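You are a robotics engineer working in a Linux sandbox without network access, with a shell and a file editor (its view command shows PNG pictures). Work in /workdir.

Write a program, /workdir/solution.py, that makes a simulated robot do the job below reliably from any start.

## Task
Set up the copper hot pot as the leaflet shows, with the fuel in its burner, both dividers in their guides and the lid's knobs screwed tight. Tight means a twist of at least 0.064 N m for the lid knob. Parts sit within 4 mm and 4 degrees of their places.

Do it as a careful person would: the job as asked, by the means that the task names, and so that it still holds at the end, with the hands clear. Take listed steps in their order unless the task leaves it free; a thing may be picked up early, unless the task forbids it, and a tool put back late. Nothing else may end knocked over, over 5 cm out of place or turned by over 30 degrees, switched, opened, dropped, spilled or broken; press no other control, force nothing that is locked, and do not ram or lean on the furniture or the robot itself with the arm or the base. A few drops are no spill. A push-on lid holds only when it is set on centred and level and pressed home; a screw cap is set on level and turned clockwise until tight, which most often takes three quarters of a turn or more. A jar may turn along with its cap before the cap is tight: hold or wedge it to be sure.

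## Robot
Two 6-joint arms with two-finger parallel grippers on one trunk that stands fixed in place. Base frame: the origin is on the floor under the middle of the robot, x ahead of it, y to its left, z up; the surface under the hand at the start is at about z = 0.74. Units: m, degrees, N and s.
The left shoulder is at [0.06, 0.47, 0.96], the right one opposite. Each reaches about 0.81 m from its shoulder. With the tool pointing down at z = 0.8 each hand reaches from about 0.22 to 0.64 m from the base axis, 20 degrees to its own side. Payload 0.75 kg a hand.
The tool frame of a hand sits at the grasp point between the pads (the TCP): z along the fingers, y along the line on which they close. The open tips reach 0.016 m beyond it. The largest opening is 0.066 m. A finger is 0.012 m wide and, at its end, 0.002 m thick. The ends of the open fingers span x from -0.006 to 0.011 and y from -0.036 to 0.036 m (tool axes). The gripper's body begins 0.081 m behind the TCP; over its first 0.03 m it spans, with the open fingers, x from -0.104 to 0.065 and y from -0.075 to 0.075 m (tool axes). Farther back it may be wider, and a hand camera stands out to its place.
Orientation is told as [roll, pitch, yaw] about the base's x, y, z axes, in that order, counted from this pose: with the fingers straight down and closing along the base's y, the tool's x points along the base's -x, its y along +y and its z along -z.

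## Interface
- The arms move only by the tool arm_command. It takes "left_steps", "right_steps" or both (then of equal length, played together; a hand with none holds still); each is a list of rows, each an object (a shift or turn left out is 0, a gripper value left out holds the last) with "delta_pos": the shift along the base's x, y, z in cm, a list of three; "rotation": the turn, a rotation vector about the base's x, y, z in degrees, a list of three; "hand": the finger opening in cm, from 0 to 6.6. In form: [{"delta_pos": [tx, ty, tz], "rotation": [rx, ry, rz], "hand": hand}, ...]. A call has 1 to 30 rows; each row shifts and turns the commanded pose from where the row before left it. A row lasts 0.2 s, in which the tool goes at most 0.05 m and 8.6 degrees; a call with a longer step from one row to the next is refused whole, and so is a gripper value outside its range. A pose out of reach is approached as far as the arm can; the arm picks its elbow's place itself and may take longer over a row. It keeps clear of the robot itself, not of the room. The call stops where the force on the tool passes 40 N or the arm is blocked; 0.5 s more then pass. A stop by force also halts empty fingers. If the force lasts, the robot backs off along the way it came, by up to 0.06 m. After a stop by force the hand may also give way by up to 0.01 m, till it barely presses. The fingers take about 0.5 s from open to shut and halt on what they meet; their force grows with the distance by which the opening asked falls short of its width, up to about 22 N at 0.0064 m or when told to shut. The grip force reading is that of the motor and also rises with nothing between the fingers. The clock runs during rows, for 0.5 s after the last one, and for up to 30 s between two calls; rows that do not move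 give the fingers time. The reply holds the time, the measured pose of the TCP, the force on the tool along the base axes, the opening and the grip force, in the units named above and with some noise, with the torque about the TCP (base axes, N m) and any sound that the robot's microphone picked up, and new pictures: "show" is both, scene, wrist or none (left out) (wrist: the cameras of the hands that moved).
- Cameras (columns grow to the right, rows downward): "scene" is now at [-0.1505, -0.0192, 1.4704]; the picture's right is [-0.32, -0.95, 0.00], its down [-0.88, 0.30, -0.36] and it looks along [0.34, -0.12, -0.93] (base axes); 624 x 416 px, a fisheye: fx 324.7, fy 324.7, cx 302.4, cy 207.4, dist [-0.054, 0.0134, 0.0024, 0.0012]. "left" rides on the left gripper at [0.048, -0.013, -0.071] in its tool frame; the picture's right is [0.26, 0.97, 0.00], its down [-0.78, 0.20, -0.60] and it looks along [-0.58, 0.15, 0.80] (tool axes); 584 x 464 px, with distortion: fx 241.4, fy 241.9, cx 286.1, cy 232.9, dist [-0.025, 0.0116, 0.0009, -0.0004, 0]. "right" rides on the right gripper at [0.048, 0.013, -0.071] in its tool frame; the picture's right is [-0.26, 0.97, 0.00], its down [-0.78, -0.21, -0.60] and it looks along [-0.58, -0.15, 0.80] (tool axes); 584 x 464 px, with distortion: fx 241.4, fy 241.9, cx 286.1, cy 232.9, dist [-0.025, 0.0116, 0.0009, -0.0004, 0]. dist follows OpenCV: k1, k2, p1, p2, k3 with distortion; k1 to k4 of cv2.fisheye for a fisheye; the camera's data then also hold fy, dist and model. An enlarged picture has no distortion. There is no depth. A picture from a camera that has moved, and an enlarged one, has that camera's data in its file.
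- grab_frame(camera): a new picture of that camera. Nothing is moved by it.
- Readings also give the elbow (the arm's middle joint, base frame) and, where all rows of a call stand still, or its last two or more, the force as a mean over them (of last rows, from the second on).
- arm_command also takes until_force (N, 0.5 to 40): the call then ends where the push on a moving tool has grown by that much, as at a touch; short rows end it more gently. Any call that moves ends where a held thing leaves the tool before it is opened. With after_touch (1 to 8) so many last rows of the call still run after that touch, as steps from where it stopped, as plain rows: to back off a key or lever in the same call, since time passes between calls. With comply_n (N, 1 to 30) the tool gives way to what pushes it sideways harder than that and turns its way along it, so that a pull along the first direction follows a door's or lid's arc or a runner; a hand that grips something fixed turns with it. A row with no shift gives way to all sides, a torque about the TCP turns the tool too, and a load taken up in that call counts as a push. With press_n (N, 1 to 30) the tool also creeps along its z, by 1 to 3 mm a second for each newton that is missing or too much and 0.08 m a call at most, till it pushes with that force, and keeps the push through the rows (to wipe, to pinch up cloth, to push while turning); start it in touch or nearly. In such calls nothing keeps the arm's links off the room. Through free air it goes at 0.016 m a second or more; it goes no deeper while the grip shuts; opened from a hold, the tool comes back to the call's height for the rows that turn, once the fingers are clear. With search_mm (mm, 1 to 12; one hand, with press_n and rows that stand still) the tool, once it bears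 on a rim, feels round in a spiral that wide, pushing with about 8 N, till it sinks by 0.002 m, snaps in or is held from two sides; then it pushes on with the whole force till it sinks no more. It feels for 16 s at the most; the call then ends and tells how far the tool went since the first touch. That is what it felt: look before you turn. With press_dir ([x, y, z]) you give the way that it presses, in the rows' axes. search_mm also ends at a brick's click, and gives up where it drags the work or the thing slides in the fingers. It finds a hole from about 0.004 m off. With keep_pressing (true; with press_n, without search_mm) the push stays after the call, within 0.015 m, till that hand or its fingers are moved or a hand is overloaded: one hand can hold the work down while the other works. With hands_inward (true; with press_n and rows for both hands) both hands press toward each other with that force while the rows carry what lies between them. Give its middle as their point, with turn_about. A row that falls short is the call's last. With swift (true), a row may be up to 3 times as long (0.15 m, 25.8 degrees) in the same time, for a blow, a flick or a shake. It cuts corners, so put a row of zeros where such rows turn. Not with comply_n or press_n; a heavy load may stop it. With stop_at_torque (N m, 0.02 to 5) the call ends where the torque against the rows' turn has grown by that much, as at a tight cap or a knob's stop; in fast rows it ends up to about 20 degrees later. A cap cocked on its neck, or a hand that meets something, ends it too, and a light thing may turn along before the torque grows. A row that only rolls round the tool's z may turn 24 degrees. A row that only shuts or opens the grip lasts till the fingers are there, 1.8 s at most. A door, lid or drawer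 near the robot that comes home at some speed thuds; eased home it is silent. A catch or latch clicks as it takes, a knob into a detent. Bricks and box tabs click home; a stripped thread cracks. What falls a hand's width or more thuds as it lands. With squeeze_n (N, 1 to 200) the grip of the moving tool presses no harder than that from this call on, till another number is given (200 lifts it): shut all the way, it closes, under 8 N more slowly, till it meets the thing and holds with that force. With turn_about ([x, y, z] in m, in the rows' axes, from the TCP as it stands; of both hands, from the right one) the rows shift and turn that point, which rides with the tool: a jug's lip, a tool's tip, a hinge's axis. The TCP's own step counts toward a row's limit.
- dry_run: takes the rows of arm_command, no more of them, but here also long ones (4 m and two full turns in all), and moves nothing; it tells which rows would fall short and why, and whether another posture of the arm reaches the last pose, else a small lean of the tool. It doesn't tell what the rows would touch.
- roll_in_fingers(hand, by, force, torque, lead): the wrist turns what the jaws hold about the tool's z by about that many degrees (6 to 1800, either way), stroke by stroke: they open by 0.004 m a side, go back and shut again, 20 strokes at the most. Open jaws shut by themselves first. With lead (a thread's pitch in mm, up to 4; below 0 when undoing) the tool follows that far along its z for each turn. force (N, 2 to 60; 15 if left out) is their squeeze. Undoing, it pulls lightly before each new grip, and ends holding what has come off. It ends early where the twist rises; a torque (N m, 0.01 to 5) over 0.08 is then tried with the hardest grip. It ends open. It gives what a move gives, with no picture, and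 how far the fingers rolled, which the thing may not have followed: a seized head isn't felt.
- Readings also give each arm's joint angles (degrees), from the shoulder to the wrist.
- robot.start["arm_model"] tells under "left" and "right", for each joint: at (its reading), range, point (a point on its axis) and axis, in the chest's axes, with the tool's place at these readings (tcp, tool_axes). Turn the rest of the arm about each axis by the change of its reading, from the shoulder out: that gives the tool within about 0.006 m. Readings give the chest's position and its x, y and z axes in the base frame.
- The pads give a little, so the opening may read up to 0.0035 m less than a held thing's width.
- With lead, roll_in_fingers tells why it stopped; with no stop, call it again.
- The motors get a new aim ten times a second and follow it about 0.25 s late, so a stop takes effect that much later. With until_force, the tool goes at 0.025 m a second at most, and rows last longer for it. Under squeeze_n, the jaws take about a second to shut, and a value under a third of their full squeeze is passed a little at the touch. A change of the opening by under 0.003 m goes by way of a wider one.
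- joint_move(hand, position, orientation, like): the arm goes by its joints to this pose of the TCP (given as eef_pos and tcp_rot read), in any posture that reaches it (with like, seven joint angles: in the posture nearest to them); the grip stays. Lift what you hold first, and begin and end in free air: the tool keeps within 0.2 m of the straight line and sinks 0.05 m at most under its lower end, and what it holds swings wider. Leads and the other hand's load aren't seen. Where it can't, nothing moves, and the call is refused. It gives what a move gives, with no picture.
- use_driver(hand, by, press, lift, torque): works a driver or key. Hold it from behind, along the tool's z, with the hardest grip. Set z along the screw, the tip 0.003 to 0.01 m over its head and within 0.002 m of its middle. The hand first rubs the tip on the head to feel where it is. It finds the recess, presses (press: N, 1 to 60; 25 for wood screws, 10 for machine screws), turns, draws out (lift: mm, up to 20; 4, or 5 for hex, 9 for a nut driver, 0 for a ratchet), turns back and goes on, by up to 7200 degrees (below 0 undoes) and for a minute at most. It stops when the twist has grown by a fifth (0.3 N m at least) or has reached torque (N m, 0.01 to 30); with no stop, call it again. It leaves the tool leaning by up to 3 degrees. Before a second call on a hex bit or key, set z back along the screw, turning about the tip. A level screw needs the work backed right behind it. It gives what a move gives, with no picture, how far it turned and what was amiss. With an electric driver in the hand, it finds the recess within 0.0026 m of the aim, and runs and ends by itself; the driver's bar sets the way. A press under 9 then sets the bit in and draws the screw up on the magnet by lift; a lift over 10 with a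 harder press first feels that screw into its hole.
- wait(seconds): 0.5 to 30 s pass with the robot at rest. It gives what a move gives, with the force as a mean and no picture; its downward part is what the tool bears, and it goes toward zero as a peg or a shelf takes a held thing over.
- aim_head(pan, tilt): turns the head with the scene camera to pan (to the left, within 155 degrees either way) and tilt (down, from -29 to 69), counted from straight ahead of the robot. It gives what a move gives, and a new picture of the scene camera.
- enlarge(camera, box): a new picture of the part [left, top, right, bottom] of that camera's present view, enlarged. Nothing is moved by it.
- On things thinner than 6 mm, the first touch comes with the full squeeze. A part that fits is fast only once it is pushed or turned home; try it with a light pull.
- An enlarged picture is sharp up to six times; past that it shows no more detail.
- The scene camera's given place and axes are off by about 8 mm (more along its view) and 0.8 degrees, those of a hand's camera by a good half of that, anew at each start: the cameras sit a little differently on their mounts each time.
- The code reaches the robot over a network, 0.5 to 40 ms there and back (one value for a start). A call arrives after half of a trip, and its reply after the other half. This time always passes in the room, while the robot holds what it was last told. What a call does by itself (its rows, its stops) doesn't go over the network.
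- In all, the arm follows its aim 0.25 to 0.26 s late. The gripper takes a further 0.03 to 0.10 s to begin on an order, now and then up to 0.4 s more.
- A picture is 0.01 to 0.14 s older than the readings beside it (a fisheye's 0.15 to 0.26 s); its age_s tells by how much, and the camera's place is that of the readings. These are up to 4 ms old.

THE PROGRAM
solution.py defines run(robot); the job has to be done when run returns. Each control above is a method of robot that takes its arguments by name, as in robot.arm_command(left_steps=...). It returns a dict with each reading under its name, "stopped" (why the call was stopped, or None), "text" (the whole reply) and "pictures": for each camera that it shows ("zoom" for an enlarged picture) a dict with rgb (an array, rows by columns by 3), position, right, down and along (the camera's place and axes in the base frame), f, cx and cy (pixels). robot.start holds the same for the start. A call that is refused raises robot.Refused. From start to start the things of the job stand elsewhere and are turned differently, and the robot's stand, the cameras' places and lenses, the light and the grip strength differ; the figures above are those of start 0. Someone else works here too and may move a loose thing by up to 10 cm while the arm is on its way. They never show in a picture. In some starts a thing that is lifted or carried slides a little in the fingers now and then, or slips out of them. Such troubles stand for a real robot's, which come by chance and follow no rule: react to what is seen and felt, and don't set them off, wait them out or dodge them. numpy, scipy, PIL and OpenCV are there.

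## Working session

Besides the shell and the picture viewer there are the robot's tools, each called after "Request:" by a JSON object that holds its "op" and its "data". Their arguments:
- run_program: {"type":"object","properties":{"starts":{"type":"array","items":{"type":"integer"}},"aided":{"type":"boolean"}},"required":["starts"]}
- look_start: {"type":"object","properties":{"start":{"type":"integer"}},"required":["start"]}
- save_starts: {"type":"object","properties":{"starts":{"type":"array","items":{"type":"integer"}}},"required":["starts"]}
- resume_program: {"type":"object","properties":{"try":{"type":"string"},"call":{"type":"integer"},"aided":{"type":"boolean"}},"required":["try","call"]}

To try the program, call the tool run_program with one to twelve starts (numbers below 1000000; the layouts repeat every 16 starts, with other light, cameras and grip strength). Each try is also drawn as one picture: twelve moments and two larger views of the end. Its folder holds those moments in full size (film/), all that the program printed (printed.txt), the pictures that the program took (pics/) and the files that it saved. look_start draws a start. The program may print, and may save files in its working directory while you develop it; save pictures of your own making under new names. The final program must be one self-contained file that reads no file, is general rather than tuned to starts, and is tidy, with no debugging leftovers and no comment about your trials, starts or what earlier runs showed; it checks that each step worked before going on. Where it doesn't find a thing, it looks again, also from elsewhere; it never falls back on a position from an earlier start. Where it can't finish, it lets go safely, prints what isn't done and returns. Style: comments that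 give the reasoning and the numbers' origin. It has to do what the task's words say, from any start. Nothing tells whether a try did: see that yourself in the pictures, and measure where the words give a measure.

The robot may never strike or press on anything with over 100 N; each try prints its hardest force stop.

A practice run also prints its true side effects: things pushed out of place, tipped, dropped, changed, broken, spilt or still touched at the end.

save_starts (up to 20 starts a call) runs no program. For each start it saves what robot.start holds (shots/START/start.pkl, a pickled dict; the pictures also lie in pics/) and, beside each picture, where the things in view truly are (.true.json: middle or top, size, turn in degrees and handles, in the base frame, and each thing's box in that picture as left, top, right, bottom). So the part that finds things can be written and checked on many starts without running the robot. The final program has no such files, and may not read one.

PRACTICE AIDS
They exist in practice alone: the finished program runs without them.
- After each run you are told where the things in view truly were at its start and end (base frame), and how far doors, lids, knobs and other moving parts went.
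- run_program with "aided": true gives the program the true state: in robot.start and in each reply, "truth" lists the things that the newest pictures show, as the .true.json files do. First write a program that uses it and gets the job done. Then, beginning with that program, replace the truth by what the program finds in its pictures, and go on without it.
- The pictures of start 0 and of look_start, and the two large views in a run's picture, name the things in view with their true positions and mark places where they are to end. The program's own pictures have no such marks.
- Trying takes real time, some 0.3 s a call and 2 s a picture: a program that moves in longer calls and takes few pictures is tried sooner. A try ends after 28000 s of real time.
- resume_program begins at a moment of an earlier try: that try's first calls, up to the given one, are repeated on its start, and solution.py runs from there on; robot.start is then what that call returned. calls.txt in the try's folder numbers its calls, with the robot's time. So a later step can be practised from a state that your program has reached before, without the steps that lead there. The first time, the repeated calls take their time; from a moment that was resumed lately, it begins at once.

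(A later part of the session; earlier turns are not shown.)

```bash
cd /workdir && cat src/30_vision.py src/35_finding.py
```

```text
# ---------------------------------------------------------------- pictures and edge fitting

def told_pose(picture):
    """The camera's pose as the robot tells it."""
    axes = np.stack([picture["right"], picture["down"], picture["along"]], 1)
    u, _, v = np.linalg.svd(axes)
    return pose(picture["position"], u @ v)


def sample(image, pixels, how=cv2.INTER_LINEAR):
    """The image's values at an array of (column, row) places."""
    flat = np.asarray(pixels, np.float32).reshape(-1, 2)
    grid = np.pad(flat, ((0, 1024 - len(flat) % 1024), (0, 0))).reshape(-1, 1024, 2)
    values = cv2.remap(image, grid, None, how, borderMode=cv2.BORDER_REPLICATE)
    values = values.reshape((-1,) + image.shape[2:])[:len(flat)]
    return values.reshape(np.shape(pixels)[:-1] + image.shape[2:])


class View:
    """A picture, taken by a camera that sits at `mount` on the body `carrier`."""

    def __init__(self, picture, carrier, mount):
        self.picture, self.carrier, self.mount = picture, carrier, mount
        self.focal = np.array([picture["f"], picture.get("fy", picture["f"])])
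        self.centre = np.array([picture["cx"], picture["cy"]]) - 0.5    # told from the pixels' corners
        self.size = np.array(picture["rgb"].shape[1::-1])
        self.blurs = {}

    def image(self):
        return cv2.GaussianBlur(self.picture["rgb"].astype(np.float32), (0, 0), 0.9)

    def grooves(self):
        """The direction of the local edge as a doubled angle, faded out where it is near the grain.
        Shiny metal shows either side of an edge as the brighter one, so the sign is dropped."""
        grooves, power = 0, 0
        for channel in self.image.transpose(2, 0, 1):
            dx, dy = (cv2.Sobel(channel, cv2.CV_32F, i, 1 - i, scale=1 / 8) for i in (1, 0))
            grooves += np.dstack([dx * dx - dy * dy, 2 * dx * dy])
            power += dx * dx + dy * dy
        grain = max(float(np.percentile(power[::3, ::3], 25)), 0.25)
        grooves /= (power + 2.5 * grain)[..., None]
        return grooves

    @property
    def T(self):
        return self.carrier.T @ self.mount

    def blurred(self, pixels):
        if pixels not in self.blurs:
            self.blurs = {pixels: cv2.GaussianBlur(self.grooves, (0, 0), pixels)}
        return self.blurs[pixels]

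    def pixels_of(self, local):
        """Pixels of points given in the camera's own axes."""
        flat = local[..., :2] / np.maximum(local[..., 2:], 1e-3)
        square = (flat ** 2).sum(-1, keepdims=True)
        k = self.picture.get("dist")
        if self.picture.get("model") == "fisheye":
            radius = np.sqrt(square) + 1e-12
            a = np.arctan(radius)
            flat = flat * a * np.polyval([k[3], k[2], k[1], k[0], 1], a * a) / radius
        elif k is not None:
            skew = np.array([k[3], k[2]])
            bulge = np.polyval([k[4], k[1], k[0], 1], square) + 2 * (flat @ skew)[..., None]
            flat = flat * bulge + skew * square
        return self.centre + self.focal * flat

    def project(self, points):
        return self.pixels_of(apply(inverse(self.T), points))

    def shows(self, pixels, border=3):
        return ((pixels > border) & (pixels < self.size - 1 - border)).all(-1)


class Outline:
    """The edge points of a body that a view should show, `gap` pixels apart."""

    def __init__(self, view, body, others=(), gap=5.0, border=3):
        self.view, self.body = view, body
        eye = view.T[:3, 3]
        own_eye = apply(inverse(body.T), eye)
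        self.pixel = max(length(own_eye - body.middle), 0.06) / view.focal[0]    # m a pixel
        curves = [c for solid in body.solids for c in solid.edges(own_eye, gap * self.pixel)]
        self.points, self.tangents = (np.concatenate(c) for c in zip(*curves))
        keep = self.project() & view.shows(self.pixels, border)
        world = apply(body.T, self.points)
        for other in [b for b in others if b is not body] + [body]:
            if keep.any():
                keep[keep] = ~other.hides(world[keep], eye)
        self.points, self.tangents = self.points[keep], self.tangents[keep]
        self.project()

    def project(self):
        """Lay the points in the picture; tells which of them are not seen end-on."""
        ends = self.points + np.array([0, self.pixel])[:, None, None] * self.tangents
        self.pixels, ahead = self.view.pixels_of(apply(inverse(self.view.T) @ self.body.T, ends))
        self.along = unit(ahead - self.pixels)
        self.normals = self.along[:, ::-1] * [1, -1]
        nx, ny = self.normals.T
        self.grooves = np.stack([nx * nx - ny * ny, 2 * nx * ny], 1).astype(np.float32)
        return length(ahead - self.pixels) > 0.15

    def __len__(self):
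        return len(self.points)

    def agreement(self, pixels):
        """From -1 to 1: how well the picture's edges run like the outline's, laid at `pixels`."""
        return (sample(self.view.grooves, pixels) * self.grooves).sum(-1) * self.view.shows(pixels, 1)

    def measure(self, reach):
        """Note each edge of the picture within `reach` pixels across the outline."""
        steps = np.arange(-int(reach) - 2, int(reach) + 3)
        across = self.pixels[:, None] + steps[:, None] * self.normals[:, None]
        strips = [across + s * self.along[:, None] for s in (-1.5, 0, 1.5)]
        colours = sample(self.view.image, np.array(strips), cv2.INTER_CUBIC).mean(0)
        slope = length(colours[:, 2:] - colours[:, :-2]) / 2
        before, peak, after = slope[:, :-2], slope[:, 1:-1], slope[:, 2:]
        bend = np.minimum(before - 2 * peak + after, -1e-6)
        self.offsets = steps[2:-2] + np.clip(0.5 * (before - after) / bend, -1, 1)
        parallel = self.agreement(across[:, 2:-2].swapaxes(0, 1)).T.clip(0) ** 2
        self.trust = ((peak > before) & (peak >= after)) * parallel
        self.contrast = np.sqrt(peak)

    def misses(self, slack):
        """For the poses as they now are: how far the likeliest edge lies from each point, the
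        weight of that reading, its slope against a shift of the point, and the point itself."""
        world = apply(self.body.T, self.points)
        probes = self.view.project(world + np.vstack([np.zeros(3), 1e-5 * np.eye(3)])[:, None])
        moved = ((probes - self.pixels) * self.normals).sum(-1)
        gaps = self.offsets - moved[0][:, None]
        fit = self.trust * np.exp(-0.5 * (gaps / slack) ** 2)
        best = (np.arange(len(world)), (fit * self.contrast).argmax(1))
        return gaps[best], fit[best], (moved[1:] - moved[0]).T / 1e-5, world

    def match(self):
        """The share of the outline that lies on an edge of the picture."""
        if len(self) < 8:
            return 0.0
        slack = max(1.0, 0.4 * MM / self.pixel)
        self.measure(2 * slack + 1)
        return float(self.misses(slack)[1].mean())


def outlines_of(pairs, others, gap=5.0):
    return [o for o in (Outline(view, body, others, gap) for view, body in pairs) if len(o) >= 8]


def matched(outlines):
    """The share of all these outlines' points that lies on edges."""
    return sum(o.match() * len(o) for o in outlines) / max(sum(map(len, outlines)), 1)


def evidence(outlines):
    """The log odds that outlines lie right: a quarter of the points hit some edge by chance,
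    and three neighbours count as one."""
    return sum((o.match() - 0.25) * len(o) for o in outlines) / 3


def carried(lever):
    """The matrix that turns a body's twist into the twist at a point `lever` away."""
    matrix = np.eye(6)
    matrix[:3, 3:] = np.cross(np.eye(3), lever).T
    return matrix


def spread(shift, turn, frame=None):
    """The covariance of a pose that is known to so many mm along, and degrees about, three axes:
    the map's, or those of `frame`, a pose counted from the body's origin."""
    frame = np.eye(4) if frame is None else frame
    sizes = np.concatenate([np.ones(3) * shift * MM, np.ones(3) * turn * DEG])
    root = carried(-frame[:3, 3]) @ np.kron(np.eye(2), frame[:3, :3]) * sizes
    return root @ root.T


class Belief:
    """What is known of a body's pose before a fit: it is near T, or where it is now.
    With a parent, T counts in that body's frame."""

    def __init__(self, body, covariance, T=None, parent=None):
        self.body, self.parent = body, parent
        if T is None:
            T = body.T if parent is None else inverse(parent.T) @ body.T
        self.T, self.whiten = T.copy(), np.linalg.inv(np.linalg.cholesky(covariance))

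    @property
    def expected(self):
        return self.T if self.parent is None else self.parent.T @ self.T

    def misses(self):
        return self.whiten @ twist_between(self.body.T, self.expected)


def fit_poses(pairs, beliefs, others=(), slacks=(3.0, 1.5, 1.0)):
    """Move the bodies named in `beliefs` (cameras' carriers too) until the outline of each
    (view, body) pair lies on its picture's edges. Returns the pose covariance of each."""
    free = list(dict.fromkeys(b.body for b in beliefs))
    cells = {body: slice(6 * i, 6 * i + 6) for i, body in enumerate(free)}
    size = 6 * len(free)
    for slack, before in zip(slacks, (np.inf,) + slacks):
        if before > 3:    # after a small move the same points are in sight
            outlines = outlines_of(pairs, others)
        for outline in outlines:
            outline.project()
            outline.slack = slack * max(1.0, 0.25 * MM / outline.pixel)
            outline.measure(3 * outline.slack)
        for _ in range(5):
            normal, pull = np.zeros((size, size)), np.zeros(size)
            for outline in outlines:
                miss, weight, slope, world = outline.misses(outline.slack)
                rows = np.zeros((len(miss), size))
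                for body, sign in ((outline.body, 1), (outline.view.carrier, -1)):
                    if body in cells:
                        lever = np.cross(world - body.at, slope)
                        rows[:, cells[body]] += sign * np.hstack([slope, lever])
                # Neighbouring points err alike, so each counts for less than its own scatter.
                weight = weight / (0.7 ** 2 + (0.3 * MM / outline.pixel) ** 2)
                normal += rows.T @ (rows * weight[:, None])
                pull += rows.T @ (weight * miss)
            for belief in beliefs:
                rows = np.zeros((6, size))
                rows[:, cells[belief.body]] = np.eye(6)
                if belief.parent in cells:
                    rows[:, cells[belief.parent]] = -carried(belief.expected[:3, 3] - belief.parent.at)
                rows = belief.whiten @ rows
                normal += rows.T @ rows
                pull += rows.T @ belief.misses()
            step = np.linalg.solve(normal, pull)
            for body in free:
                body.T = nudged(body.T, step[cells[body]])
    covariance = np.linalg.inv(normal)
    return {body: covariance[cells[body], cells[body]] for body in free}


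def likely_shifts(outlines, reach, count=3):
    """The shifts in the picture, up to `reach` pixels, that lay the outlines best on its edges."""
    view, reach = outlines[0].view, int(reach)
    grooves = np.pad(view.blurred(1.5), ((reach, reach), (reach, reach), (0, 0)))
    score = np.zeros((2 * reach + 1, 2 * reach + 1), np.float32)
    for outline in outlines:
        for (u, v), groove in zip(np.round(outline.pixels).astype(int), outline.grooves):
            patch = grooves[v:v + 2 * reach + 1, u:u + 2 * reach + 1]
            score += patch[..., 0] * groove[0] + patch[..., 1] * groove[1]
    rows, columns = np.nonzero(score == ndimage.maximum_filter(score, 5))
    order = np.argsort(-score[rows, columns])[:count]
    return [np.array([columns[i], rows[i]], float) - reach for i in order]


def likely_poses(outlines, poses, count=3):
    """Of many poses for one body, some 2 mm apart, the few unlike ones that fit best."""
    poses, score, best = np.array(poses), 0, []
    for outline in outlines:
        view, some = outline.view, slice(None, None, len(outline) // 80 + 1)
        local = inverse(view.T) @ poses
        pixels = view.pixels_of(outline.points[some] @ local[:, :3, :3].swapaxes(1, 2) + local[:, None, :3, 3])
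        edges = sample(view.blurred(np.ceil(0.7 * MM / outline.pixel)), pixels) * view.shows(pixels)[..., None]
        score = score + (edges * outline.grooves[some]).sum((1, 2)) * some.step
    corners = outlines[0].points[::len(outlines[0]) // 8]
    for T in poses[np.argsort(-score)[:60]]:
        if all(length(apply(T, corners) - apply(other, corners)).max() > 3 * MM for other in best):
            best.append(T)
    return best[:count]


# ---------------------------------------------------------------- finding things

def overhead(views, low, high, pixel=0.7 * MM):
    """Pictures taken from one spot, redrawn as one that looks straight down on the table
    between the corners `low` and `high`. In it a thing's size does not depend on its place."""
    eye = views[0].T[:3, 3]
    rows, columns = ((np.array(high) - low) / pixel).astype(int)
    step = 8    # the mapping is smooth, so it is worked out on a coarse grid
    v, u = (np.mgrid[:rows // step + 2, :columns // step + 2] - 0.5) * step
    ground = np.dstack([high[0] - v * pixel, high[1] - u * pixel, np.full(u.shape, TABLE)])
    rgb, inset = np.uint8(0), np.float32(0)
    for view in views:
        pixels = cv2.resize(view.project(ground).astype(np.float32), None, fx=step, fy=step)
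        pixels = pixels[step:-step, step:-step]
        inside = np.minimum(pixels, (view.size - 1).astype(np.float32) - pixels)
        inside = np.minimum(inside[..., 0], inside[..., 1])
        drawn = cv2.remap(view.picture["rgb"], pixels, None, cv2.INTER_LINEAR)
        rgb, inset = np.where((inside > inset)[..., None], drawn, rgb), np.maximum(inside, inset)
    picture = {"rgb": rgb, "f": (eye[2] - TABLE) / pixel,
               "cx": (high[1] - eye[1]) / pixel, "cy": (high[0] - eye[0]) / pixel}
    T = pose(eye, np.array([[0, -1, 0], [-1, 0, 0], [0, 0, -1]]))
    return View(picture, views[0].carrier, inverse(views[0].carrier.T) @ T)


def materials(view):
    """For each material, how much every other pixel looks like it (0 to 1).

    Colours are taken as log ratios against the grey table, which cancels the light's cast;
    the figures are the medians measured on the parts.
    """
    red, green, blue = np.log(view.image[::2, ::2] + 4).transpose(2, 0, 1)
    warm, yellow, light = red - green, green - blue, np.maximum(red, green)
    grey = (np.abs(warm - 0.08) < 0.2) & (np.abs(yellow - 0.15) < 0.25) & (light > np.median(light) - 0.4)
    warm, yellow, light = (c - np.median(c[grey] if grey.any() else c) for c in (warm, yellow, light))

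    def within(value, low, high, fade=0.06):
        return np.clip(np.minimum(value - low, high - value) / fade + 0.5, 0, 1)

    return {"green": within(warm, -0.9, -0.22) * within(yellow, -0.1, 0.32),
            "brass": within(warm, -0.25, 0.42) * within(yellow, 0.6, 3),
            "copper": within(warm, 0.12, 2) * within(yellow - warm, -0.6, 0.45) * within(yellow, 0.27, 2),
            "wood": within(warm, 0.12, 0.38) * within(yellow, 0.25, 0.58),
            "pink": within(warm, 0.15, 2) * within(yellow, -2, -0.05),
            "steel": within(warm, -0.45, 0.15) * within(yellow + 0.3 * warm, -0.12, 0.12) * within(light, -0.8, 3),
            "black": within(light, -9, -0.5, 0.2) * within(yellow, -0.15, 0.35),
            "paper": within(warm, -0.2, 0.15) * within(yellow, -0.3, 0.2) * within(light, 0.17, 3, 0.1),
            "marble": within(warm, -0.08, 0.08) * within(yellow, -0.09, 0.09) * within(light, -0.75, 3)}


def resting(kind, axes, place):
    """The pose of a part with these axes whose middle is over `place` and that rests on its height."""
    T = pose(place - axes @ kind.middle, axes)
    T[2, 3] = place[2] - (kind.skin @ axes[2]).min()
    return T


def stances(kind):
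    """The axes in which a part may have come to lie, some 7 mm apart at its rim.
    The wide ones only lean; the fuel and the pipe are the same either way up."""
    step = min(7 * MM / kind.radius, 18 * DEG)
    most = DEG * (36 if kind.radius > 0.05 else 76 if kind is DIVIDER else 90 if kind in (FUEL, PIPE) else 180)
    firsts = [np.eye(3)]
    if kind is DIVIDER:    # flat on its face, turned any way
        firsts = [turn[:3, :3] @ rot([90 * DEG, 0, 0]) for turn in TURNS]
    return [rot_z(way) @ rot_y(tilt) @ rot_z(-way) @ first
            for tilt in np.linspace(0, most, 2 * round(most / step / 2) + 1)
            for way in np.linspace(0, 2 * np.pi, int(2 * np.pi * np.sin(tilt) / step) + 1, endpoint=False)
            for first in firsts]


def overlap(a, b):
    """How deep one part's pose reaches into the other's; they are taken as filled up."""
    if length(a.centre - b.centre) > a.span + b.span:
        return 0.0
    depths = []
    for one, other in ((a, b), (b, a)):
        points = apply(inverse(other.T) @ one.T, np.vstack([one.kind.skin, one.middle]))
        radius = other.kind.solids[0].profile[:, 0].max() if isinstance(other.solids[0], Lathe) else 0
        depths.append(np.minimum(radius - length(points[:, :2]),
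                                 other.kind.height / 2 - np.abs(points[:, 2] - other.kind.height / 2)).max())
    return max(depths)


class Finder:
    """Searches an overhead view for things."""

    def __init__(self, view):
        self.view, self.materials = view, materials(view)
        self.pixel = (view.T[2, 3] - TABLE) / view.focal[0]

    def colour(self, name, pixels):
        return sample(self.materials[name], pixels / 2)

    def ground(self, pixels):
        """The points of the table top that these pixels show."""
        eye = self.view.T[:3, 3]
        rays = np.c_[(pixels - self.view.centre) / self.view.focal, np.ones(len(pixels))] @ self.view.T[:3, :3].T
        return eye + rays * (TABLE - eye[2]) / rays[:, 2:]

    def patches(self, name, allowed):
        """Points all over the large patches of a material, leaving out those that are not `allowed`."""
        mask = cv2.morphologyEx((self.materials[name][::2, ::2] > 0.5).astype(np.uint8), cv2.MORPH_OPEN, np.ones((3, 3)))
        points = self.ground(4 * np.stack([columns, rows], 1))
        mask[rows, columns] = allowed(points)
        labels = ndimage.label(cv2.morphologyEx(mask, cv2.MORPH_CLOSE, np.ones((3, 3))))[0][rows, columns]
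        return points[(np.bincount(labels) > 0.08 * np.count_nonzero(labels))[labels] & (labels > 0)]

    def overlook(self, bodies, others):
        """Wipe out the edges that these bodies explain."""
        mask = np.zeros(self.view.grooves.shape[:2], np.uint8)
        for outline in outlines_of([(self.view, body) for body in bodies], others, gap=4):
            ends = outline.pixels[:, None] + [[-2], [2]] * outline.along[:, None]
            cv2.polylines(mask, np.round(ends).astype(np.int32), False, 1, 2)
        self.view.grooves[mask > 0] = 0
        self.view.blurs = {}

    def surface(self, part, others=(), count=60):
        points = apply(part.T, part.kind.skin[::len(part.kind.skin) // (3 * count) + 1])
        for body in [part] + [b for b in others if b is not part]:
            points = points[~body.hides(points, self.view.T[:3, 3])]
        return points

    def colour_share(self, part, others=()):
        pixels = self.view.project(self.surface(part, others))
        return float(self.colour(part.kind.colour, pixels).mean()) if len(pixels) > 4 else 0.0

    def slid(self, points, shifts):
        pixels = self.view.project(points + np.vstack([np.zeros(3), MM * np.eye(3)[:2]])[:, None])
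        return pixels[0] + np.tensordot(shifts[:, :2] / MM, pixels[1:] - pixels[0], 1)

    def guesses(self, kind, turns, cells, cell, step=2 * MM, count=6):
        """The likeliest poses: slide the outline and the colour over each cell, in each turn."""
        grooves = self.view.blurred(round(0.4 * step / self.pixel, 1))
        line = np.arange(-cell / 2, cell / 2, step)
        shifts = np.array([(x, y, 0) for x in line for y in line])
        found = []
        for place in cells:
            under = place + kind.skin[::len(kind.skin) // 12] * [1, 1, 0.5]
            if self.colour(kind.colour, self.slid(under, shifts[::7])).mean(1).max() < 0.2:
                continue
            for axes in turns:
                part = Part(kind, resting(kind, axes, place))
                gap = max(3, 0.15 * kind.radius / self.pixel)
                outline = Outline(self.view, part, gap=gap, border=-cell / self.pixel)
                if len(outline) < 8:
                    continue
                edges = sample(grooves, self.slid(apply(part.T, outline.points), shifts))
                score = (edges.reshape(len(shifts), -1) @ outline.grooves.ravel() / len(outline)
                         * self.colour(kind.colour, self.slid(self.surface(part, count=25), shifts)).mean(1))
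                found.append((score.max(), shifted(part.T, shifts[score.argmax()])))
        found.sort(key=lambda entry: -entry[0])
        return [Part(kind, T) for _, T in found[:count]]

    def turn_to_fit(self, part):
        """Find the turn of the pot by its handles and guides, or of the lid by its studs."""
        shell = Body(part.T, part.solids[:1], part.middle, part.span)

        def score(T):
            outline = Outline(self.view, Body(T, part.solids[1:]), [shell], gap=2)
            if not len(outline):
                return 0.0
            plain = self.colour("copper", outline.pixels)
            return outline.agreement(outline.pixels) @ (1.3 - plain)

        part.T = max((part.T @ pose(0, rot_z(a)) for a in np.arange(0, np.pi, DEG)), key=score)

    def refine(self, part, others, slacks=(4, 2.5, 1.5), tilt=1.5, colour=True):
        """Fit a guess to the picture; tells how well it fits then, from 0 to 1."""
        pairs = [(self.view, part)]
        fit_poses(pairs, [Belief(part, spread((8, 8, tilt), (tilt, tilt, 5)))], others, slacks)
        outline = Outline(self.view, part, others, gap=3)
        seen = len(outline) / max(len(Outline(self.view, part, gap=3, border=-999)), 1)
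        share = self.colour_share(part, others) if colour else 1
        return outline.match() * min(1, share / 0.6) * min(1, 0.4 + 1.5 * seen)
```

```bash
cd /workdir && cat src/40_arm.py src/60_planning.py
```

```text
# ---------------------------------------------------------------- the arms

FINGERS_DOWN = np.diag([-1.0, 1.0, -1.0])    # tool axes at roll = pitch = yaw = 0
TIP = np.array([3.7, 0.0, 16.0]) * MM        # the point between the fingertips, in tool axes
TIP_HALF_WIDTH = 4.9 * MM
JOINT_LOW = np.array([-150, -60, 16, -80, 18, -168]) * DEG         # inside the stops, and clear of
JOINT_HIGH = np.array([150, 80, 150, 80, 120, 168]) * DEG          # a straight elbow or wrist
LEAST_BEND = 11 * DEG
GIVE = 5 * DEG
TWIST_UNITS = np.array([MM] * 3 + [DEG] * 3)


def tool_pose(tips, yaw, tilt=0.0):
    """The tool with its fingertips at `tips`, pointing down and by `tilt` toward `yaw`."""
    return pose(tips, rot_z(yaw) @ rot_y(-tilt) @ FINGERS_DOWN) @ pose(-TIP)


@functools.lru_cache(None)
def finger_blocks(opening_mm, pad=0.0):
    """The two wedge-shaped fingers, grown by `pad` mm."""
    half, blocks = opening_mm / 2, []
    for s in (-1, 1):
        root = (-27 - pad, 27 + pad, s * (half + 6 - pad), s * (half + 31 + pad))
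        end = (-1.2 - pad, 8.6 + pad, s * (half - 0.4 * pad), s * (half + 2 + pad))
        blocks += [block(-52, 16 + pad, root, end), block(-72, -44, root)]
    return blocks


def fingertip_lines(opening):
    """The fingertips' outline as the hand's own camera sees it."""
    half, lines = opening / MM / 2, []
    for s in (-1, 1):
        lines += [Rod((8.8, s * (half + 2.4), 15), (13.1, s * (half + 11.3), -6)),
                  Rod((-1.55, s * (half + 0.1), 15), (-9.0, s * (half + 2.1), -6)),
                  Rod((0.3, s * half, 16), (7.1, s * half, 16))]
    return lines


HAND_BLOCKS = [block(-98, -72, (-22, 20, -75, 75)),        # rail
               block(-215, -84, (-40, 32, -30, 30)),       # motors and wrist
               block(-136, -92, (-108, -40, -24, 24))]     # bracket opposite the camera
CAMERA_BLOCK = block(-92, -70, (20, 64, -25, 25))

HAND_SKIN = np.vstack([solid.skin(14 * MM) for solid in HAND_BLOCKS + [CAMERA_BLOCK]])
FOREARM_SKIN = block(-300, 25, (-30, 30, -35, 35)).skin(25 * MM)    # from the wrist, z away from the elbow
LIMB_BLOCK = block(-340, 45, (-50, 50, -55, 55))                    # all that either limb may hide


@functools.lru_cache(None)
def finger_skin(opening_mm):
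    points = np.vstack([solid.skin(5 * MM) for solid in finger_blocks(opening_mm)])
    return points[(points[:, 2] > -15 * MM) | (np.arange(len(points)) % 4 == 0)]


class Trouble(Exception):
    """A step did not work out."""


class OutOfReach(Trouble):
    """No hand gets near enough to a place to look at it."""


class Arm:
    """One arm: where its hand truly is, and how to get it somewhere in spite of friction."""

    # Expected sizes of the errors of the readings: joint zeros, gravity sag and gear error
    # (degrees), then shift (mm) and turn (degrees) of the shoulder and of the tool.
    ERROR_SIZES = np.array([1, 1, 1, 3, 3, 2] + [0, 1, 1, 1, 1, 0] + [0.4] * 6
                           + [8, 8, 8, 0.6, 0.6, 0.6] + [1, 1, 3, 0.5, 0.5, 1], float)

    def __init__(self, robot, side):
        self.robot, self.side = robot, side
        model = robot.start["arm_model"][side]
        points = np.array(model["point"])
        self.shoulder = points[1] + robot.start["chest position"]
        self.links = length(np.diff([points[1], points[3], points[5], model["tcp"]], axis=0))
        self.hand = Body(np.eye(4), middle=(0, 0, -0.1), span=0.17)
        self.limbs = [Body(np.eye(4), [LIMB_BLOCK], (0, 0, -0.15), 0.21) for _ in range(2)]
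        self.errors, self.unknown, self.sightings = np.zeros(len(self.ERROR_SIZES)), np.eye(len(self.ERROR_SIZES)), []
        self.fix, self.fixed_at = np.zeros(6), np.zeros(6)
        self.held, self.hold, self.grasp, self.picked_at, self.load = None, None, None, None, 0.0
        self.note(robot.start)
        self.aim, self.aim_is_exact, self.bias = self.q.copy(), False, np.zeros(6)
        self.mount = self.camera_mount(robot.start["pictures"][side])
        self.sign = np.sign(self.shoulder[1])
        self.wall = np.inf    # the y of the wall along the table's left end, once that has been seen
        # At rest the hand is high before its shoulder, where it hides nothing from the head's camera.
        self.rest = self.backward(tool_pose([0.29, 0.47 * self.sign, 1.01], 0))

    def camera_mount(self, picture):
        """Where the camera truly sits on the hand, from the way it sees the fingertips."""
        told = inverse(self.forward(self.q)) @ told_pose(picture)
        tips, camera = Body(np.eye(4), fingertip_lines(self.opening)), Body(told)
        view, fits = View(picture, camera, np.eye(4)), []
        belief = Belief(camera, spread((6, 6, 10), 0.5, pose(0, told[:3, :3])))
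        for depth in np.arange(-27, 28, 3) * MM:
            camera.T = start = told @ pose(depth * UP)
            outline = Outline(view, tips, gap=2)
            for shift in likely_shifts([outline], 50, 2):
                camera.T = start @ pose([*(-shift * length(TIP - camera.at) / view.focal), 0])
                fit_poses([(view, tips)], [belief], slacks=(5, 3, 1.5, 1))
                fits.append((Outline(view, tips, gap=2).match(), camera.T))
        return max(fits, key=lambda fit: fit[0])[1]

    # -- kinematics

    def forward(self, q):
        """The tool's pose as read at joint angles q."""
        upper = rot_z(q[0]) @ rot_y(q[1])
        fore = upper @ rot_y(q[2])
        tool = fore @ rot_z(q[3]) @ rot_y(q[4]) @ rot_z(q[5])
        return pose(self.shoulder + self.links @ [upper[:, 2], fore[:, 2], tool[:, 2]], tool)

    def backward(self, T, least_bend=0.0):
        """The elbow-up joint angles at which the tool reads T; a stretched arm if too far."""
        upper, fore, _ = self.links
        wrist = self.wrist(T)
        bend = np.arccos(np.clip((wrist @ wrist - upper ** 2 - fore ** 2) / (2 * upper * fore), -1, 1))
        bend = max(bend, least_bend)
        swing = np.arctan2(wrist[1], wrist[0])
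        lean = (np.arctan2(length(wrist[:2]), wrist[2])
                - np.arctan2(fore * np.sin(bend), upper + fore * np.cos(bend)))
        W = (rot_z(swing) @ rot_y(lean + bend)).T @ T[:3, :3]
        return np.array([swing, lean, bend, np.arctan2(W[1, 2], W[0, 2]),
                         np.arccos(np.clip(W[2, 2], -1, 1)), np.arctan2(W[2, 1], -W[2, 0])])

    def limb_poses(self, T):
        """The far ends of upper arm and forearm when the hand is at T."""
        q = self.backward(T)
        upper = pose(self.shoulder, rot_z(q[0]) @ rot_y(q[1])) @ pose(self.links[0] * UP)
        return upper, upper @ pose(0, rot_y(q[2])) @ pose(self.links[1] * UP)

    def gravity(self, q):
        """The arm's own weight on each joint; 1 is a typical load."""
        fore = rot_y(q[1] + q[2])
        pointing = (fore @ rot_z(q[3]) @ rot_y(q[4]))[:, 2]
        elbow = self.links[0] * np.sin(q[1])
        beyond = self.links[1] * fore[0, 2] + 0.1 * pointing[0]
        droop = np.array([-pointing[1], pointing[0], 0])
        return np.array([0, (elbow + 0.7 * beyond) / 0.42, beyond / 0.3, droop @ fore[:, 2],
                         droop @ (fore @ rot_z(q[3]))[:, 1], 0])

    def modelled(self, q, errors):
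        zero, sag, gear, shoulder, tool = errors.reshape(5, 6)
        T = shifted(self.forward(q + (zero + sag * self.gravity(q) + gear * q) * DEG), -self.shoulder)
        return (nudged(pose(self.shoulder), shoulder * TWIST_UNITS) @ T
                @ nudged(np.eye(4), tool * TWIST_UNITS))

    def true_pose(self, q):
        """The model, plus what it missed at the last look; that counts only near that posture."""
        away = (q - self.fixed_at) / (np.array([25, 35, 50, 60, 60, 90]) * DEG)
        return nudged(self.modelled(q, self.errors), self.fix * np.exp(-(away @ away) ** 2))

    def wrist(self, T):
        return T[:3, 3] - self.links[2] * T[:3, 2] - self.shoulder

    def nearest_joints(self, T, rounds=3, give=GIVE):
        """The joint readings that put the hand truly at T. Where the arm is too short for that,
        the fingers lean outward by up to `give`, and beyond that it falls short."""
        q = self.backward(T, LEAST_BEND)
        for _ in range(rounds):
            read = self.forward(q) @ inverse(self.true_pose(q)) @ T
            wrist = self.wrist(read)
            missing = length(wrist) - self.links[:2].sum() * np.cos(JOINT_LOW[2] / 2 + DEG)
            if missing > 0:
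                lever = np.cross(read[:3, 2], unit(wrist)) * (self.links[2] + TIP[2])
                lean = unit(lever) * min(missing / length(lever), give)
                read = nudged(read @ pose(TIP), np.r_[0, 0, 0, lean]) @ pose(-TIP)
            q = self.backward(read, LEAST_BEND)
        return q

    def strain(self, T, give=0.0):
        """How awkward it is to hold the hand at T: 1 near a joint's limit, infinite past it."""
        if length(self.wrist(T)) > self.links[:2].sum() + 0.04:
            return np.inf
        if T[1, 3] > self.wall - 0.23 and apply(T, HAND_SKIN)[:, 1].max() > self.wall:
            return np.inf
        q = self.nearest_joints(T, 1, give)
        room = np.minimum(q - JOINT_LOW, JOINT_HIGH - q) / (np.array([10, 10, 22, 70, 30, 110]) * DEG)
        return np.inf if room.min() < 0 else float((np.clip(1 - room, 0, 1) ** 2).sum())

    def error_slopes(self):
        now = self.modelled(self.q, self.errors)
        return np.array([twist_between(now, self.modelled(self.q, self.errors + 0.01 * step))
                         for step in np.diag(self.ERROR_SIZES)]).T / 0.01

    def doubt(self):
        """The covariance of the hand's pose before a look: from what is not yet learnt, and from
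        what the model leaves out, which is about 1.5 mm and half a degree."""
        slopes = self.error_slopes()
        return slopes @ self.unknown @ slopes.T + spread(1.5 + 0.2 * self.load, 0.6)

    def learn(self, covariance):
        """Take in that the hand was seen at hand.T, and refit the errors of the readings."""
        whiten = np.linalg.inv(np.linalg.cholesky(covariance + spread(0.7, 0.2)))
        if self.load < 2:
            older = [s for s in self.sightings if np.abs(s[0] - self.q).max() > 3 * DEG]
            self.sightings = older[-50:] + [(self.q, self.hand.T, whiten, whiten @ self.error_slopes())]
            for _ in range(3):
                normal = np.eye(len(self.errors))
                pull = -self.errors / np.maximum(self.ERROR_SIZES, 1e-9)
                for q, T, scale, rows in self.sightings:
                    miss = scale @ twist_between(self.modelled(q, self.errors), T)
                    weight = 1 / np.sqrt(1 + miss @ miss / 12)    # one bad look must not spoil it
                    normal += weight * rows.T @ rows
                    pull += weight * rows.T @ miss
                self.unknown = np.linalg.inv(normal)
                self.errors = self.errors + self.ERROR_SIZES * (self.unknown @ pull)
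        self.fix = twist_between(self.modelled(self.q, self.errors), self.hand.T)
        self.fixed_at = self.q

    @property
    def is_resting(self):
        return np.abs(self.q - self.rest).max() < 8 * DEG

    def bearing(self, point):
        return np.arctan2(point[1] - self.shoulder[1], point[0] - self.shoulder[0])

    # -- moving

    def note(self, reply):
        self.reply = reply
        axes = Rotation.from_euler("xyz", reply[self.side + "_tcp_rot"], degrees=True).as_matrix()
        self.q = self.backward(pose(reply[self.side + "_eef_pos"], axes @ FINGERS_DOWN))
        self.opening = reply[self.side + "_opening"]
        self.hand.T = self.true_pose(self.q)
        self.hand.solids = finger_blocks(round(self.opening / MM), 1.5) + HAND_BLOCKS
        for limb, T in zip(self.limbs, self.limb_poses(self.hand.T)):
            limb.T = T
        if self.held is not None:
            self.held.T = self.hand.T @ self.hold

    def sag(self, q):
        """How far the middle of each joint's dead band lies beyond its aim. The shoulder gives way
        to the arm's weight by 1.75 degrees, and to a load by 0.29 more for each N m."""
        reach = length((self.forward(q)[:3, 3] - self.shoulder)[:2])
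        shoulder = 1.75 * self.gravity(q)[1] + 0.29 * self.load * reach
        return np.array([0, shoulder, 0.03 * self.load, 0, 0.2, 0]) * DEG + self.bias

    def stiction(self, q):
        """Half the width of each joint's dead band."""
        return np.array([0.15, 0.35 + 0.9 * self.gravity(q)[1] + 0.03 * self.load, 0.3, 0.2, 0.22, 0.22]) * DEG

    def jump(self, q):
        """Go by the joints through free air. Rows count from the last aim, so this is the way
        to get to know that exactly."""
        T = self.forward(q)
        angles = Rotation.from_matrix(T[:3, :3] @ FINGERS_DOWN).as_euler("xyz", degrees=True)
        try:
            self.note(self.robot.joint_move(hand=self.side, position=T[:3, 3].tolist(), orientation=angles.tolist(),
                                            like=list(self.reply[self.side + "_joint angles"])))
            self.aim, self.aim_is_exact = q.copy(), True
        except self.robot.Refused:
            self.play([q])

    def play(self, aims, opening=None, **options):
        """Send joint aims as rows, one each or more where a row would be too long.
        The fingers move in the last two."""
        rows = []
        for aim in aims:
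            step = twist_between(self.forward(self.aim), self.forward(aim))
            count = int(max(length(step[:3]) / 0.049, length(step[3:]) / (8.4 * DEG))) + 1
            rows += [{"delta_pos": (step[:3] * 100 / count).tolist(), "rotation": (step[3:] / DEG / count).tolist()}
                     for _ in range(count)]
            self.aim = aim
        for row in rows[-2:] if opening is not None else ():
            row["hand"] = float(np.clip(opening * 100, 0, 6.6))
        for first in range(0, len(rows), 30):
            steps = {self.side + "_steps": rows[first:first + 30]}
            self.note(self.robot.arm_command(**steps, **options))
            if stopped := self.reply["stopped"]:
                self.aim, self.aim_is_exact = self.q.copy(), False
                if self.held or "left the tool" not in stopped:
                    raise Trouble(f"the {self.side} arm was {stopped}")
                # An empty hand that brushed a part and left it may simply go on.
                return self.play(aims[int(length(np.array(aims) - self.q).argmin()):], opening, **options)

    def glide(self, *poses, step=8 * MM, opening=None, touching=False):
        """Go straight from pose to pose; it ends within 1 to 3 mm of the last.

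        Each joint's aim leads it by its dead band, and is then relaxed to the band's middle.
        What is missed in free air is allowed for from then on.
        """
        path = [self.q]
        for start, end in zip((self.hand.T,) + poses, poses):
            twist = twist_between(start, end)
            count = int(max(length(twist[:3]) / step, length(twist[3:]) / (8 * DEG))) + 1
            path += [self.nearest_joints(nudged(start, twist * k / count)) for k in range(1, count + 1)]
        aims = [q - self.sag(q) + np.clip((q - before) / (0.02 * DEG), -1, 1) * self.stiction(q)
                for before, q in zip(path, path[1:])]
        self.play(aims + [aims[-1], path[-1] - self.sag(path[-1])], opening)
        if not touching:
            self.bias = np.clip(self.bias + np.clip(0.5 * (self.q - path[-1]), -0.4 * DEG, 0.4 * DEG), -1.5 * DEG, 1.5 * DEG)

    def settle(self, T, across=0.5, up=1.2, turn=1.0, point=TIP, pulses=12):
        """Bring `point` of the tool to where T has it, within so many mm and degrees.

        A steady push makes a joint stick and then jump. So each joint gets a pulse of one row
        to the edge of its dead band and is relaxed to the middle again, where it does not creep.
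        It gives up where something is in the way.
        """
        goal, band = T @ pose(point), self.stiction(self.q)
        for pulse in range(pulses + 1):
            now = self.hand.T @ pose(point)
            miss = twist_between(now, goal)
            if (length(miss[:2]) < across * MM and abs(miss[2]) < up * MM
                    and length(miss[3:]) < turn * DEG):
                return True
            slopes = np.array([twist_between(now, self.true_pose(self.q + 1e-5 * e) @ pose(point))
                               for e in np.eye(6)]).T / 1e-5
            lag = self.aim + self.sag(self.q) - self.q
            if pulse == pulses or length(slopes[:3] @ (lag - np.clip(lag, -1.5 * band, 1.5 * band))) > 7 * MM:
                return False
            weight = 2 / (np.array([across, across, up, turn, turn, turn]) * TWIST_UNITS)
            freedom = np.array([1, 1, 2, 2, 2, 4]) * DEG
            for _ in range(2):
                system = np.vstack([slopes * weight[:, None], np.diag(1 / freedom)])
                step = np.linalg.lstsq(system, np.r_[miss * weight, np.zeros(6)], rcond=None)[0]
                if abs(miss[2]) < 0.8 * up * MM and abs(step[1]) < 0.15 * DEG:
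                    freedom[1] /= 300    # the shoulder is the coarsest: leave it alone if possible
            middle = self.aim + 0.85 * step
            self.play([middle + np.clip(step / (0.04 * DEG), -1, 1) * band, middle])

    def view(self):
        """A picture from the hand, taken at rest along with new readings."""
        self.play([self.aim], show="wrist")
        return View(self.reply["pictures"][self.side], self.hand, self.mount)

    def relax(self):
        """Aim at where the arm is, so that it pushes on nothing."""
        self.play([self.q - self.sag(self.q)])

    def grip(self, opening, rows=2, **options):
        self.play([self.aim] * rows, opening, **options)


# ---------------------------------------------------------------- planning

EASY = 3.0       # the effort of a move that needs no second thought


class Relief:
    """The heights of some bodies as seen from above, grown by each of four margins."""

    CELL = 1.5 * MM
    MARGINS = np.array([1, 3, 6, 11])    # in cells
    CORNER, SHAPE = np.array([0.0, -0.9]), np.array([660, 1200])

    def __init__(self, bodies):
        heights = np.full(self.SHAPE, TABLE, np.float32)
        for body in bodies:
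            points = apply(body.T, body.kind.fine_skin)
            np.maximum.at(heights.ravel(), self.cells(points), points[:, 2].astype(np.float32))
        discs = [cv2.getStructuringElement(cv2.MORPH_ELLIPSE, (2 * m + 1, 2 * m + 1)) for m in self.MARGINS]
        self.grown = np.stack([cv2.dilate(heights, disc).ravel() for disc in discs], 1)

    def cells(self, points):
        index = np.clip(((points[:, :2] - self.CORNER) / self.CELL).astype(int), 0, self.SHAPE - 1)
        return index[:, 0] * self.SHAPE[1] + index[:, 1]

    def lifts(self, points):
        """How far the points have to rise to keep each margin."""
        return (self.grown[self.cells(points)] - points[:, 2:]).max(0) + self.MARGINS * self.CELL

    def is_clear_round(self, points):
        """Whether points that rest on flat ground have 9 mm of room on all sides."""
        return self.lifts(points)[2] < 11 * MM


def arm_skin(arm, T):
    """Points on the hand, without its fingers, and under the forearm."""
    return np.vstack([apply(T, HAND_SKIN), apply(arm.limb_poses(T)[1], FOREARM_SKIN)])


class Grasp:
    """A way to hold a part: the tool's pose T in the part's frame, and the opening `width` that holds it."""

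    def __init__(self, T, width):
        self.T, self.width, self.opening = T, width, min(width + 13 * MM, WIDE_OPEN)

    def turned(self, turn):
        return Grasp(turn @ self.T, self.width)


def grasps(kind):
    """The ways to hold a standing part, but for turns about its axis."""
    sides = TURNS[::12] if kind.grip[1] else TURNS[:1]    # a wall is pinched with either finger inside
    return [Grasp(pose(kind.grip + [x * MM, 0, TIP_HALF_WIDTH * abs(np.sin(tilt * DEG))]) @ side
                  @ tool_pose(0, 0, tilt * DEG), kind.width)
            for tilt in (0, 10, 20, 30, 40, 50, 60, -10, -20) if abs(tilt) <= kind.lean
            for x in ((0, -7, 7) if kind is DIVIDER else (0,)) for side in sides]


def side_grasps(kind):
    """The ways to hold a fallen part: from all round, with the tips 4 mm past its widest place.
    A flat divider is taken by either pair of its edges, with the tips' lower corners just over them."""
    (height, width), tilts = kind.girth, np.arange(-180, 180, 10) * DEG
    frames = [(pose(height * UP) @ TURNS[6], width)]
    tips = {tilt: 4 * MM * np.array([np.sin(tilt), 0, -np.cos(tilt)]) for tilt in tilts}
    if kind is DIVIDER:
        frames.append((pose(kind.middle, rot_y(90 * DEG)) @ TURNS[6], kind.height - MM))
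        tips = {tilt: [-np.sign(tilt) * (TIP_HALF_WIDTH * abs(np.cos(tilt)) + 1.5 * MM), 0, 0]
                for tilt in tilts if abs(np.sin(tilt)) > 0.6}
    return [Grasp(frame @ tool_pose(tips[tilt], 0, tilt), width) for frame, width in frames for tilt in tips]


def effort(arm, relief, kind, T, grasp, give=0.0):
    """The price of holding a part at T, and of getting there from above: for a joint near its
    limit, for leaning fingers, a close shave or a blocked view. It is infinite where it cannot be done."""
    tool = T @ grasp.T
    lean = np.arccos(np.clip(-tool[2, 2], -1, 1))
    price = np.inf if lean > 63 * DEG or abs(tool[2, 1]) > 0.3 else arm.strain(tool, give)
    if price == np.inf:
        return price
    fingers = relief.lifts(apply(tool, finger_skin(round(grasp.opening / MM))))
    body = relief.lifts(arm_skin(arm, tool))
    price += np.array([np.inf, 1.2, 0.3, 0])[fingers > 0].sum() + np.array([np.inf, 4, 1.2, 0.3])[body > 0].sum()
    if price < np.inf:
        price += 2.5 * (relief.lifts(apply(tool, np.linspace(TIP, arm.mount[:3, 3], 12)[2:]))[0] > 0)
        rise = max(fingers[-1], body[-1], relief.lifts(apply(T, kind.skin))[-1])
        price += 0.7 * arm.strain(shifted(tool, rise * UP), 0.7 * GIVE + give)
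    off_middle = abs((apply(grasp.T, TIP) - kind.middle) @ np.cross(grasp.T[:3, 1], UP))
    return price + (lean / (35 * DEG)) ** 2 + (tool[2, 1] / 0.2) ** 2 + off_middle / (30 * MM)


Move = collections.namedtuple("Move", "price arm grasp goal")


def cheapest(*moves):
    return min(moves, key=lambda move: move.price)


class Planner:
    """Weighs the ways to carry one part."""

    def __init__(self, arms, part, ways):
        self.arms, self.part, self.ways = arms, part, ways

    def efforts(self, relief, T):
        """The effort for each arm, each way to hold the part at T, and each turn of that about its axis.
        After a failure they are shaken up, so that another way gets its turn."""
        kind, failures = self.part.kind, self.part.failures
        prices = np.array([[[effort(arm, relief, kind, T @ turn, way) for turn in TURNS]
                            for way in self.ways] for arm in self.arms])
        return prices + failures * np.random.default_rng(failures).random(prices.shape) / 2

    def best(self, picks, targets):
        """The easiest move with one grasp, from the efforts of picking and a list of goals with those of placing."""
        move = Move(np.inf, None, None, None)
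        for goal, places in targets:
            total = picks + np.min([np.roll(places, turn, 2) for turn in range(0, 24, 1 if goal.free else 12)], 0)
            if self.part.kind is DIVIDER:
                total[..., np.arange(24) % 12 > 0] = np.inf
            arm, way, turn = np.unravel_index(total.argmin(), total.shape)
            move = cheapest(move, Move(total.min(), self.arms[arm], self.ways[way].turned(TURNS[turn]), goal))
        return move


def viewpoint(arms, table, part, higher=0.0):
    """An arm, and a pose from which its camera sees a part well, from another side than the head's
    and without hiding it from that. Each failure brings another choice."""
    relief, options, chance = Relief(table.obstacles()), [], np.random.default_rng(part.failures)
    points = apply(part.T, part.kind.skin[::len(part.kind.skin) // 30])
    near = [body for body in table.obstacles(but=part) if length(body.at - part.at) < 0.25]
    sight = unit((part.at - table.head.at) * [1, 1, 0])
    for arm, yaw, tilt, (back, up) in itertools.product(arms, range(-120, 121, 20), (5, 25, 45), ((90, 30), (50, 70))):
        heading = rot_z(yaw * DEG)[:, 0]
        tips = part.centre - (back * MM + 0.7 * part.kind.radius) * heading + (up * MM + higher) * UP
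        T = tool_pose(tips, yaw * DEG, tilt * DEG)
        rise = max(relief.lifts(np.vstack([apply(T, finger_skin(66)), arm_skin(arm, T)]))[-1] + 20 * MM, 0)
        T = shifted(T, rise * UP)
        camera = T @ arm.mount
        aside = np.arccos(unit(apply(inverse(camera), part.centre))[2])
        price = arm.strain(T) + rise / 0.06 + abs(heading @ sight) + (aside / (30 * DEG)) ** 4 + 1.5 * arm.is_resting
        price += part.failures * chance.random() / 2
        if price < min((option[0] for option in options), default=np.inf):
            hand = Body(T, finger_blocks(66) + HAND_BLOCKS, arm.hand.middle, arm.hand.span)
            forearm = Body(arm.limb_poses(T)[1], [LIMB_BLOCK], span=0.4)
            hidden = sum(np.any([body.hides(points, eye) for body in bodies], 0).mean()
                         for eye, bodies in ((camera[:3, 3], near + [hand]), (table.head.at, [hand, forearm])))
            options.append((price + 3 * hidden, arm, T))
    if not options:
        raise OutOfReach(f"the {part.kind.name} is out of reach")
    return min(options, key=lambda option: option[0])[1:]


def route(arm, table, goal, opening):
    """Poses that lead the hand over everything to `goal`, or to above it.

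    The wrist swings about the shoulder, and what is held stays level. It is carried no higher
    than needed, and round things rather than over them, so that a slip does little harm.
    """
    def polar(T):
        wrist = arm.wrist(T)
        swing, heading = np.arctan2(wrist[1], wrist[0]), np.arctan2(-T[0, 1], T[1, 1])
        roll = -arm.backward(T)[5]
        return (np.array([swing, length(wrist[:2]), wrist[2], roll + wrapped(heading - swing - roll)]),
                pose(0, rot_z(-heading) @ T[:3, :3]))

    (first, first_lean), (last, last_lean) = polar(arm.hand.T), polar(goal)
    change = twist_between(first_lean, last_lean)
    relief, own = Relief(table.obstacles(but=arm.held)), finger_skin(round(opening / MM))
    if arm.held:
        own = np.vstack([own, apply(arm.hold, arm.held.kind.skin)])
    step, spare, slope = (14 * MM, 4 * MM, 1.5) if arm.held else (25 * MM, 20 * MM, 0.8)
    routes = []
    for bow in (0, -0.05, 0.05, -0.1, 0.1, -0.16):
        way = length((last - first) * [max(first[1], last[1]) + 0.05, 1, 0, 0.13]) + 0.2 * length(change)
        count = int((way + abs(bow)) / step) + 2
        poses, needs = [], []
        for share in np.linspace(0, 1, count):
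            swing, reach, height, roll = first + share * (last - first)
            wrist = arm.shoulder + rot_z(swing) @ [reach + bow * np.sin(np.pi * share), 0, height]
            T = pose(wrist, rot_z(swing + roll)) @ nudged(first_lean, share * change) @ pose(arm.links[2] * UP)
            poses.append(T)
            needs.append(T[2, 3] + spare + relief.lifts(np.vstack([apply(T, own), arm_skin(arm, T)]))[-1])
        needs[0], needs[-1] = max(needs[0], poses[0][2, 3]), max(needs[-1], goal[2, 3])
        apart = np.abs(np.arange(count) - np.arange(count)[:, None])
        heights = (np.array(needs) - slope * step * (apart - 1).clip(0)).max(1)    # the arm cuts corners
        poses = [shifted(T, (z - T[2, 3]) * UP) for T, z in zip(poses, heights)]
        price = sum(T[2, 3] - TABLE + 0.05 + (arm.strain(T, GIVE) == np.inf)
                    + 0.5 * bool(arm.held and table.into_table(T[:3, 3]) < 0.04) for T in poses)
        routes.append((price, poses))
    return min(routes, key=lambda entry: entry[0])[1]
```

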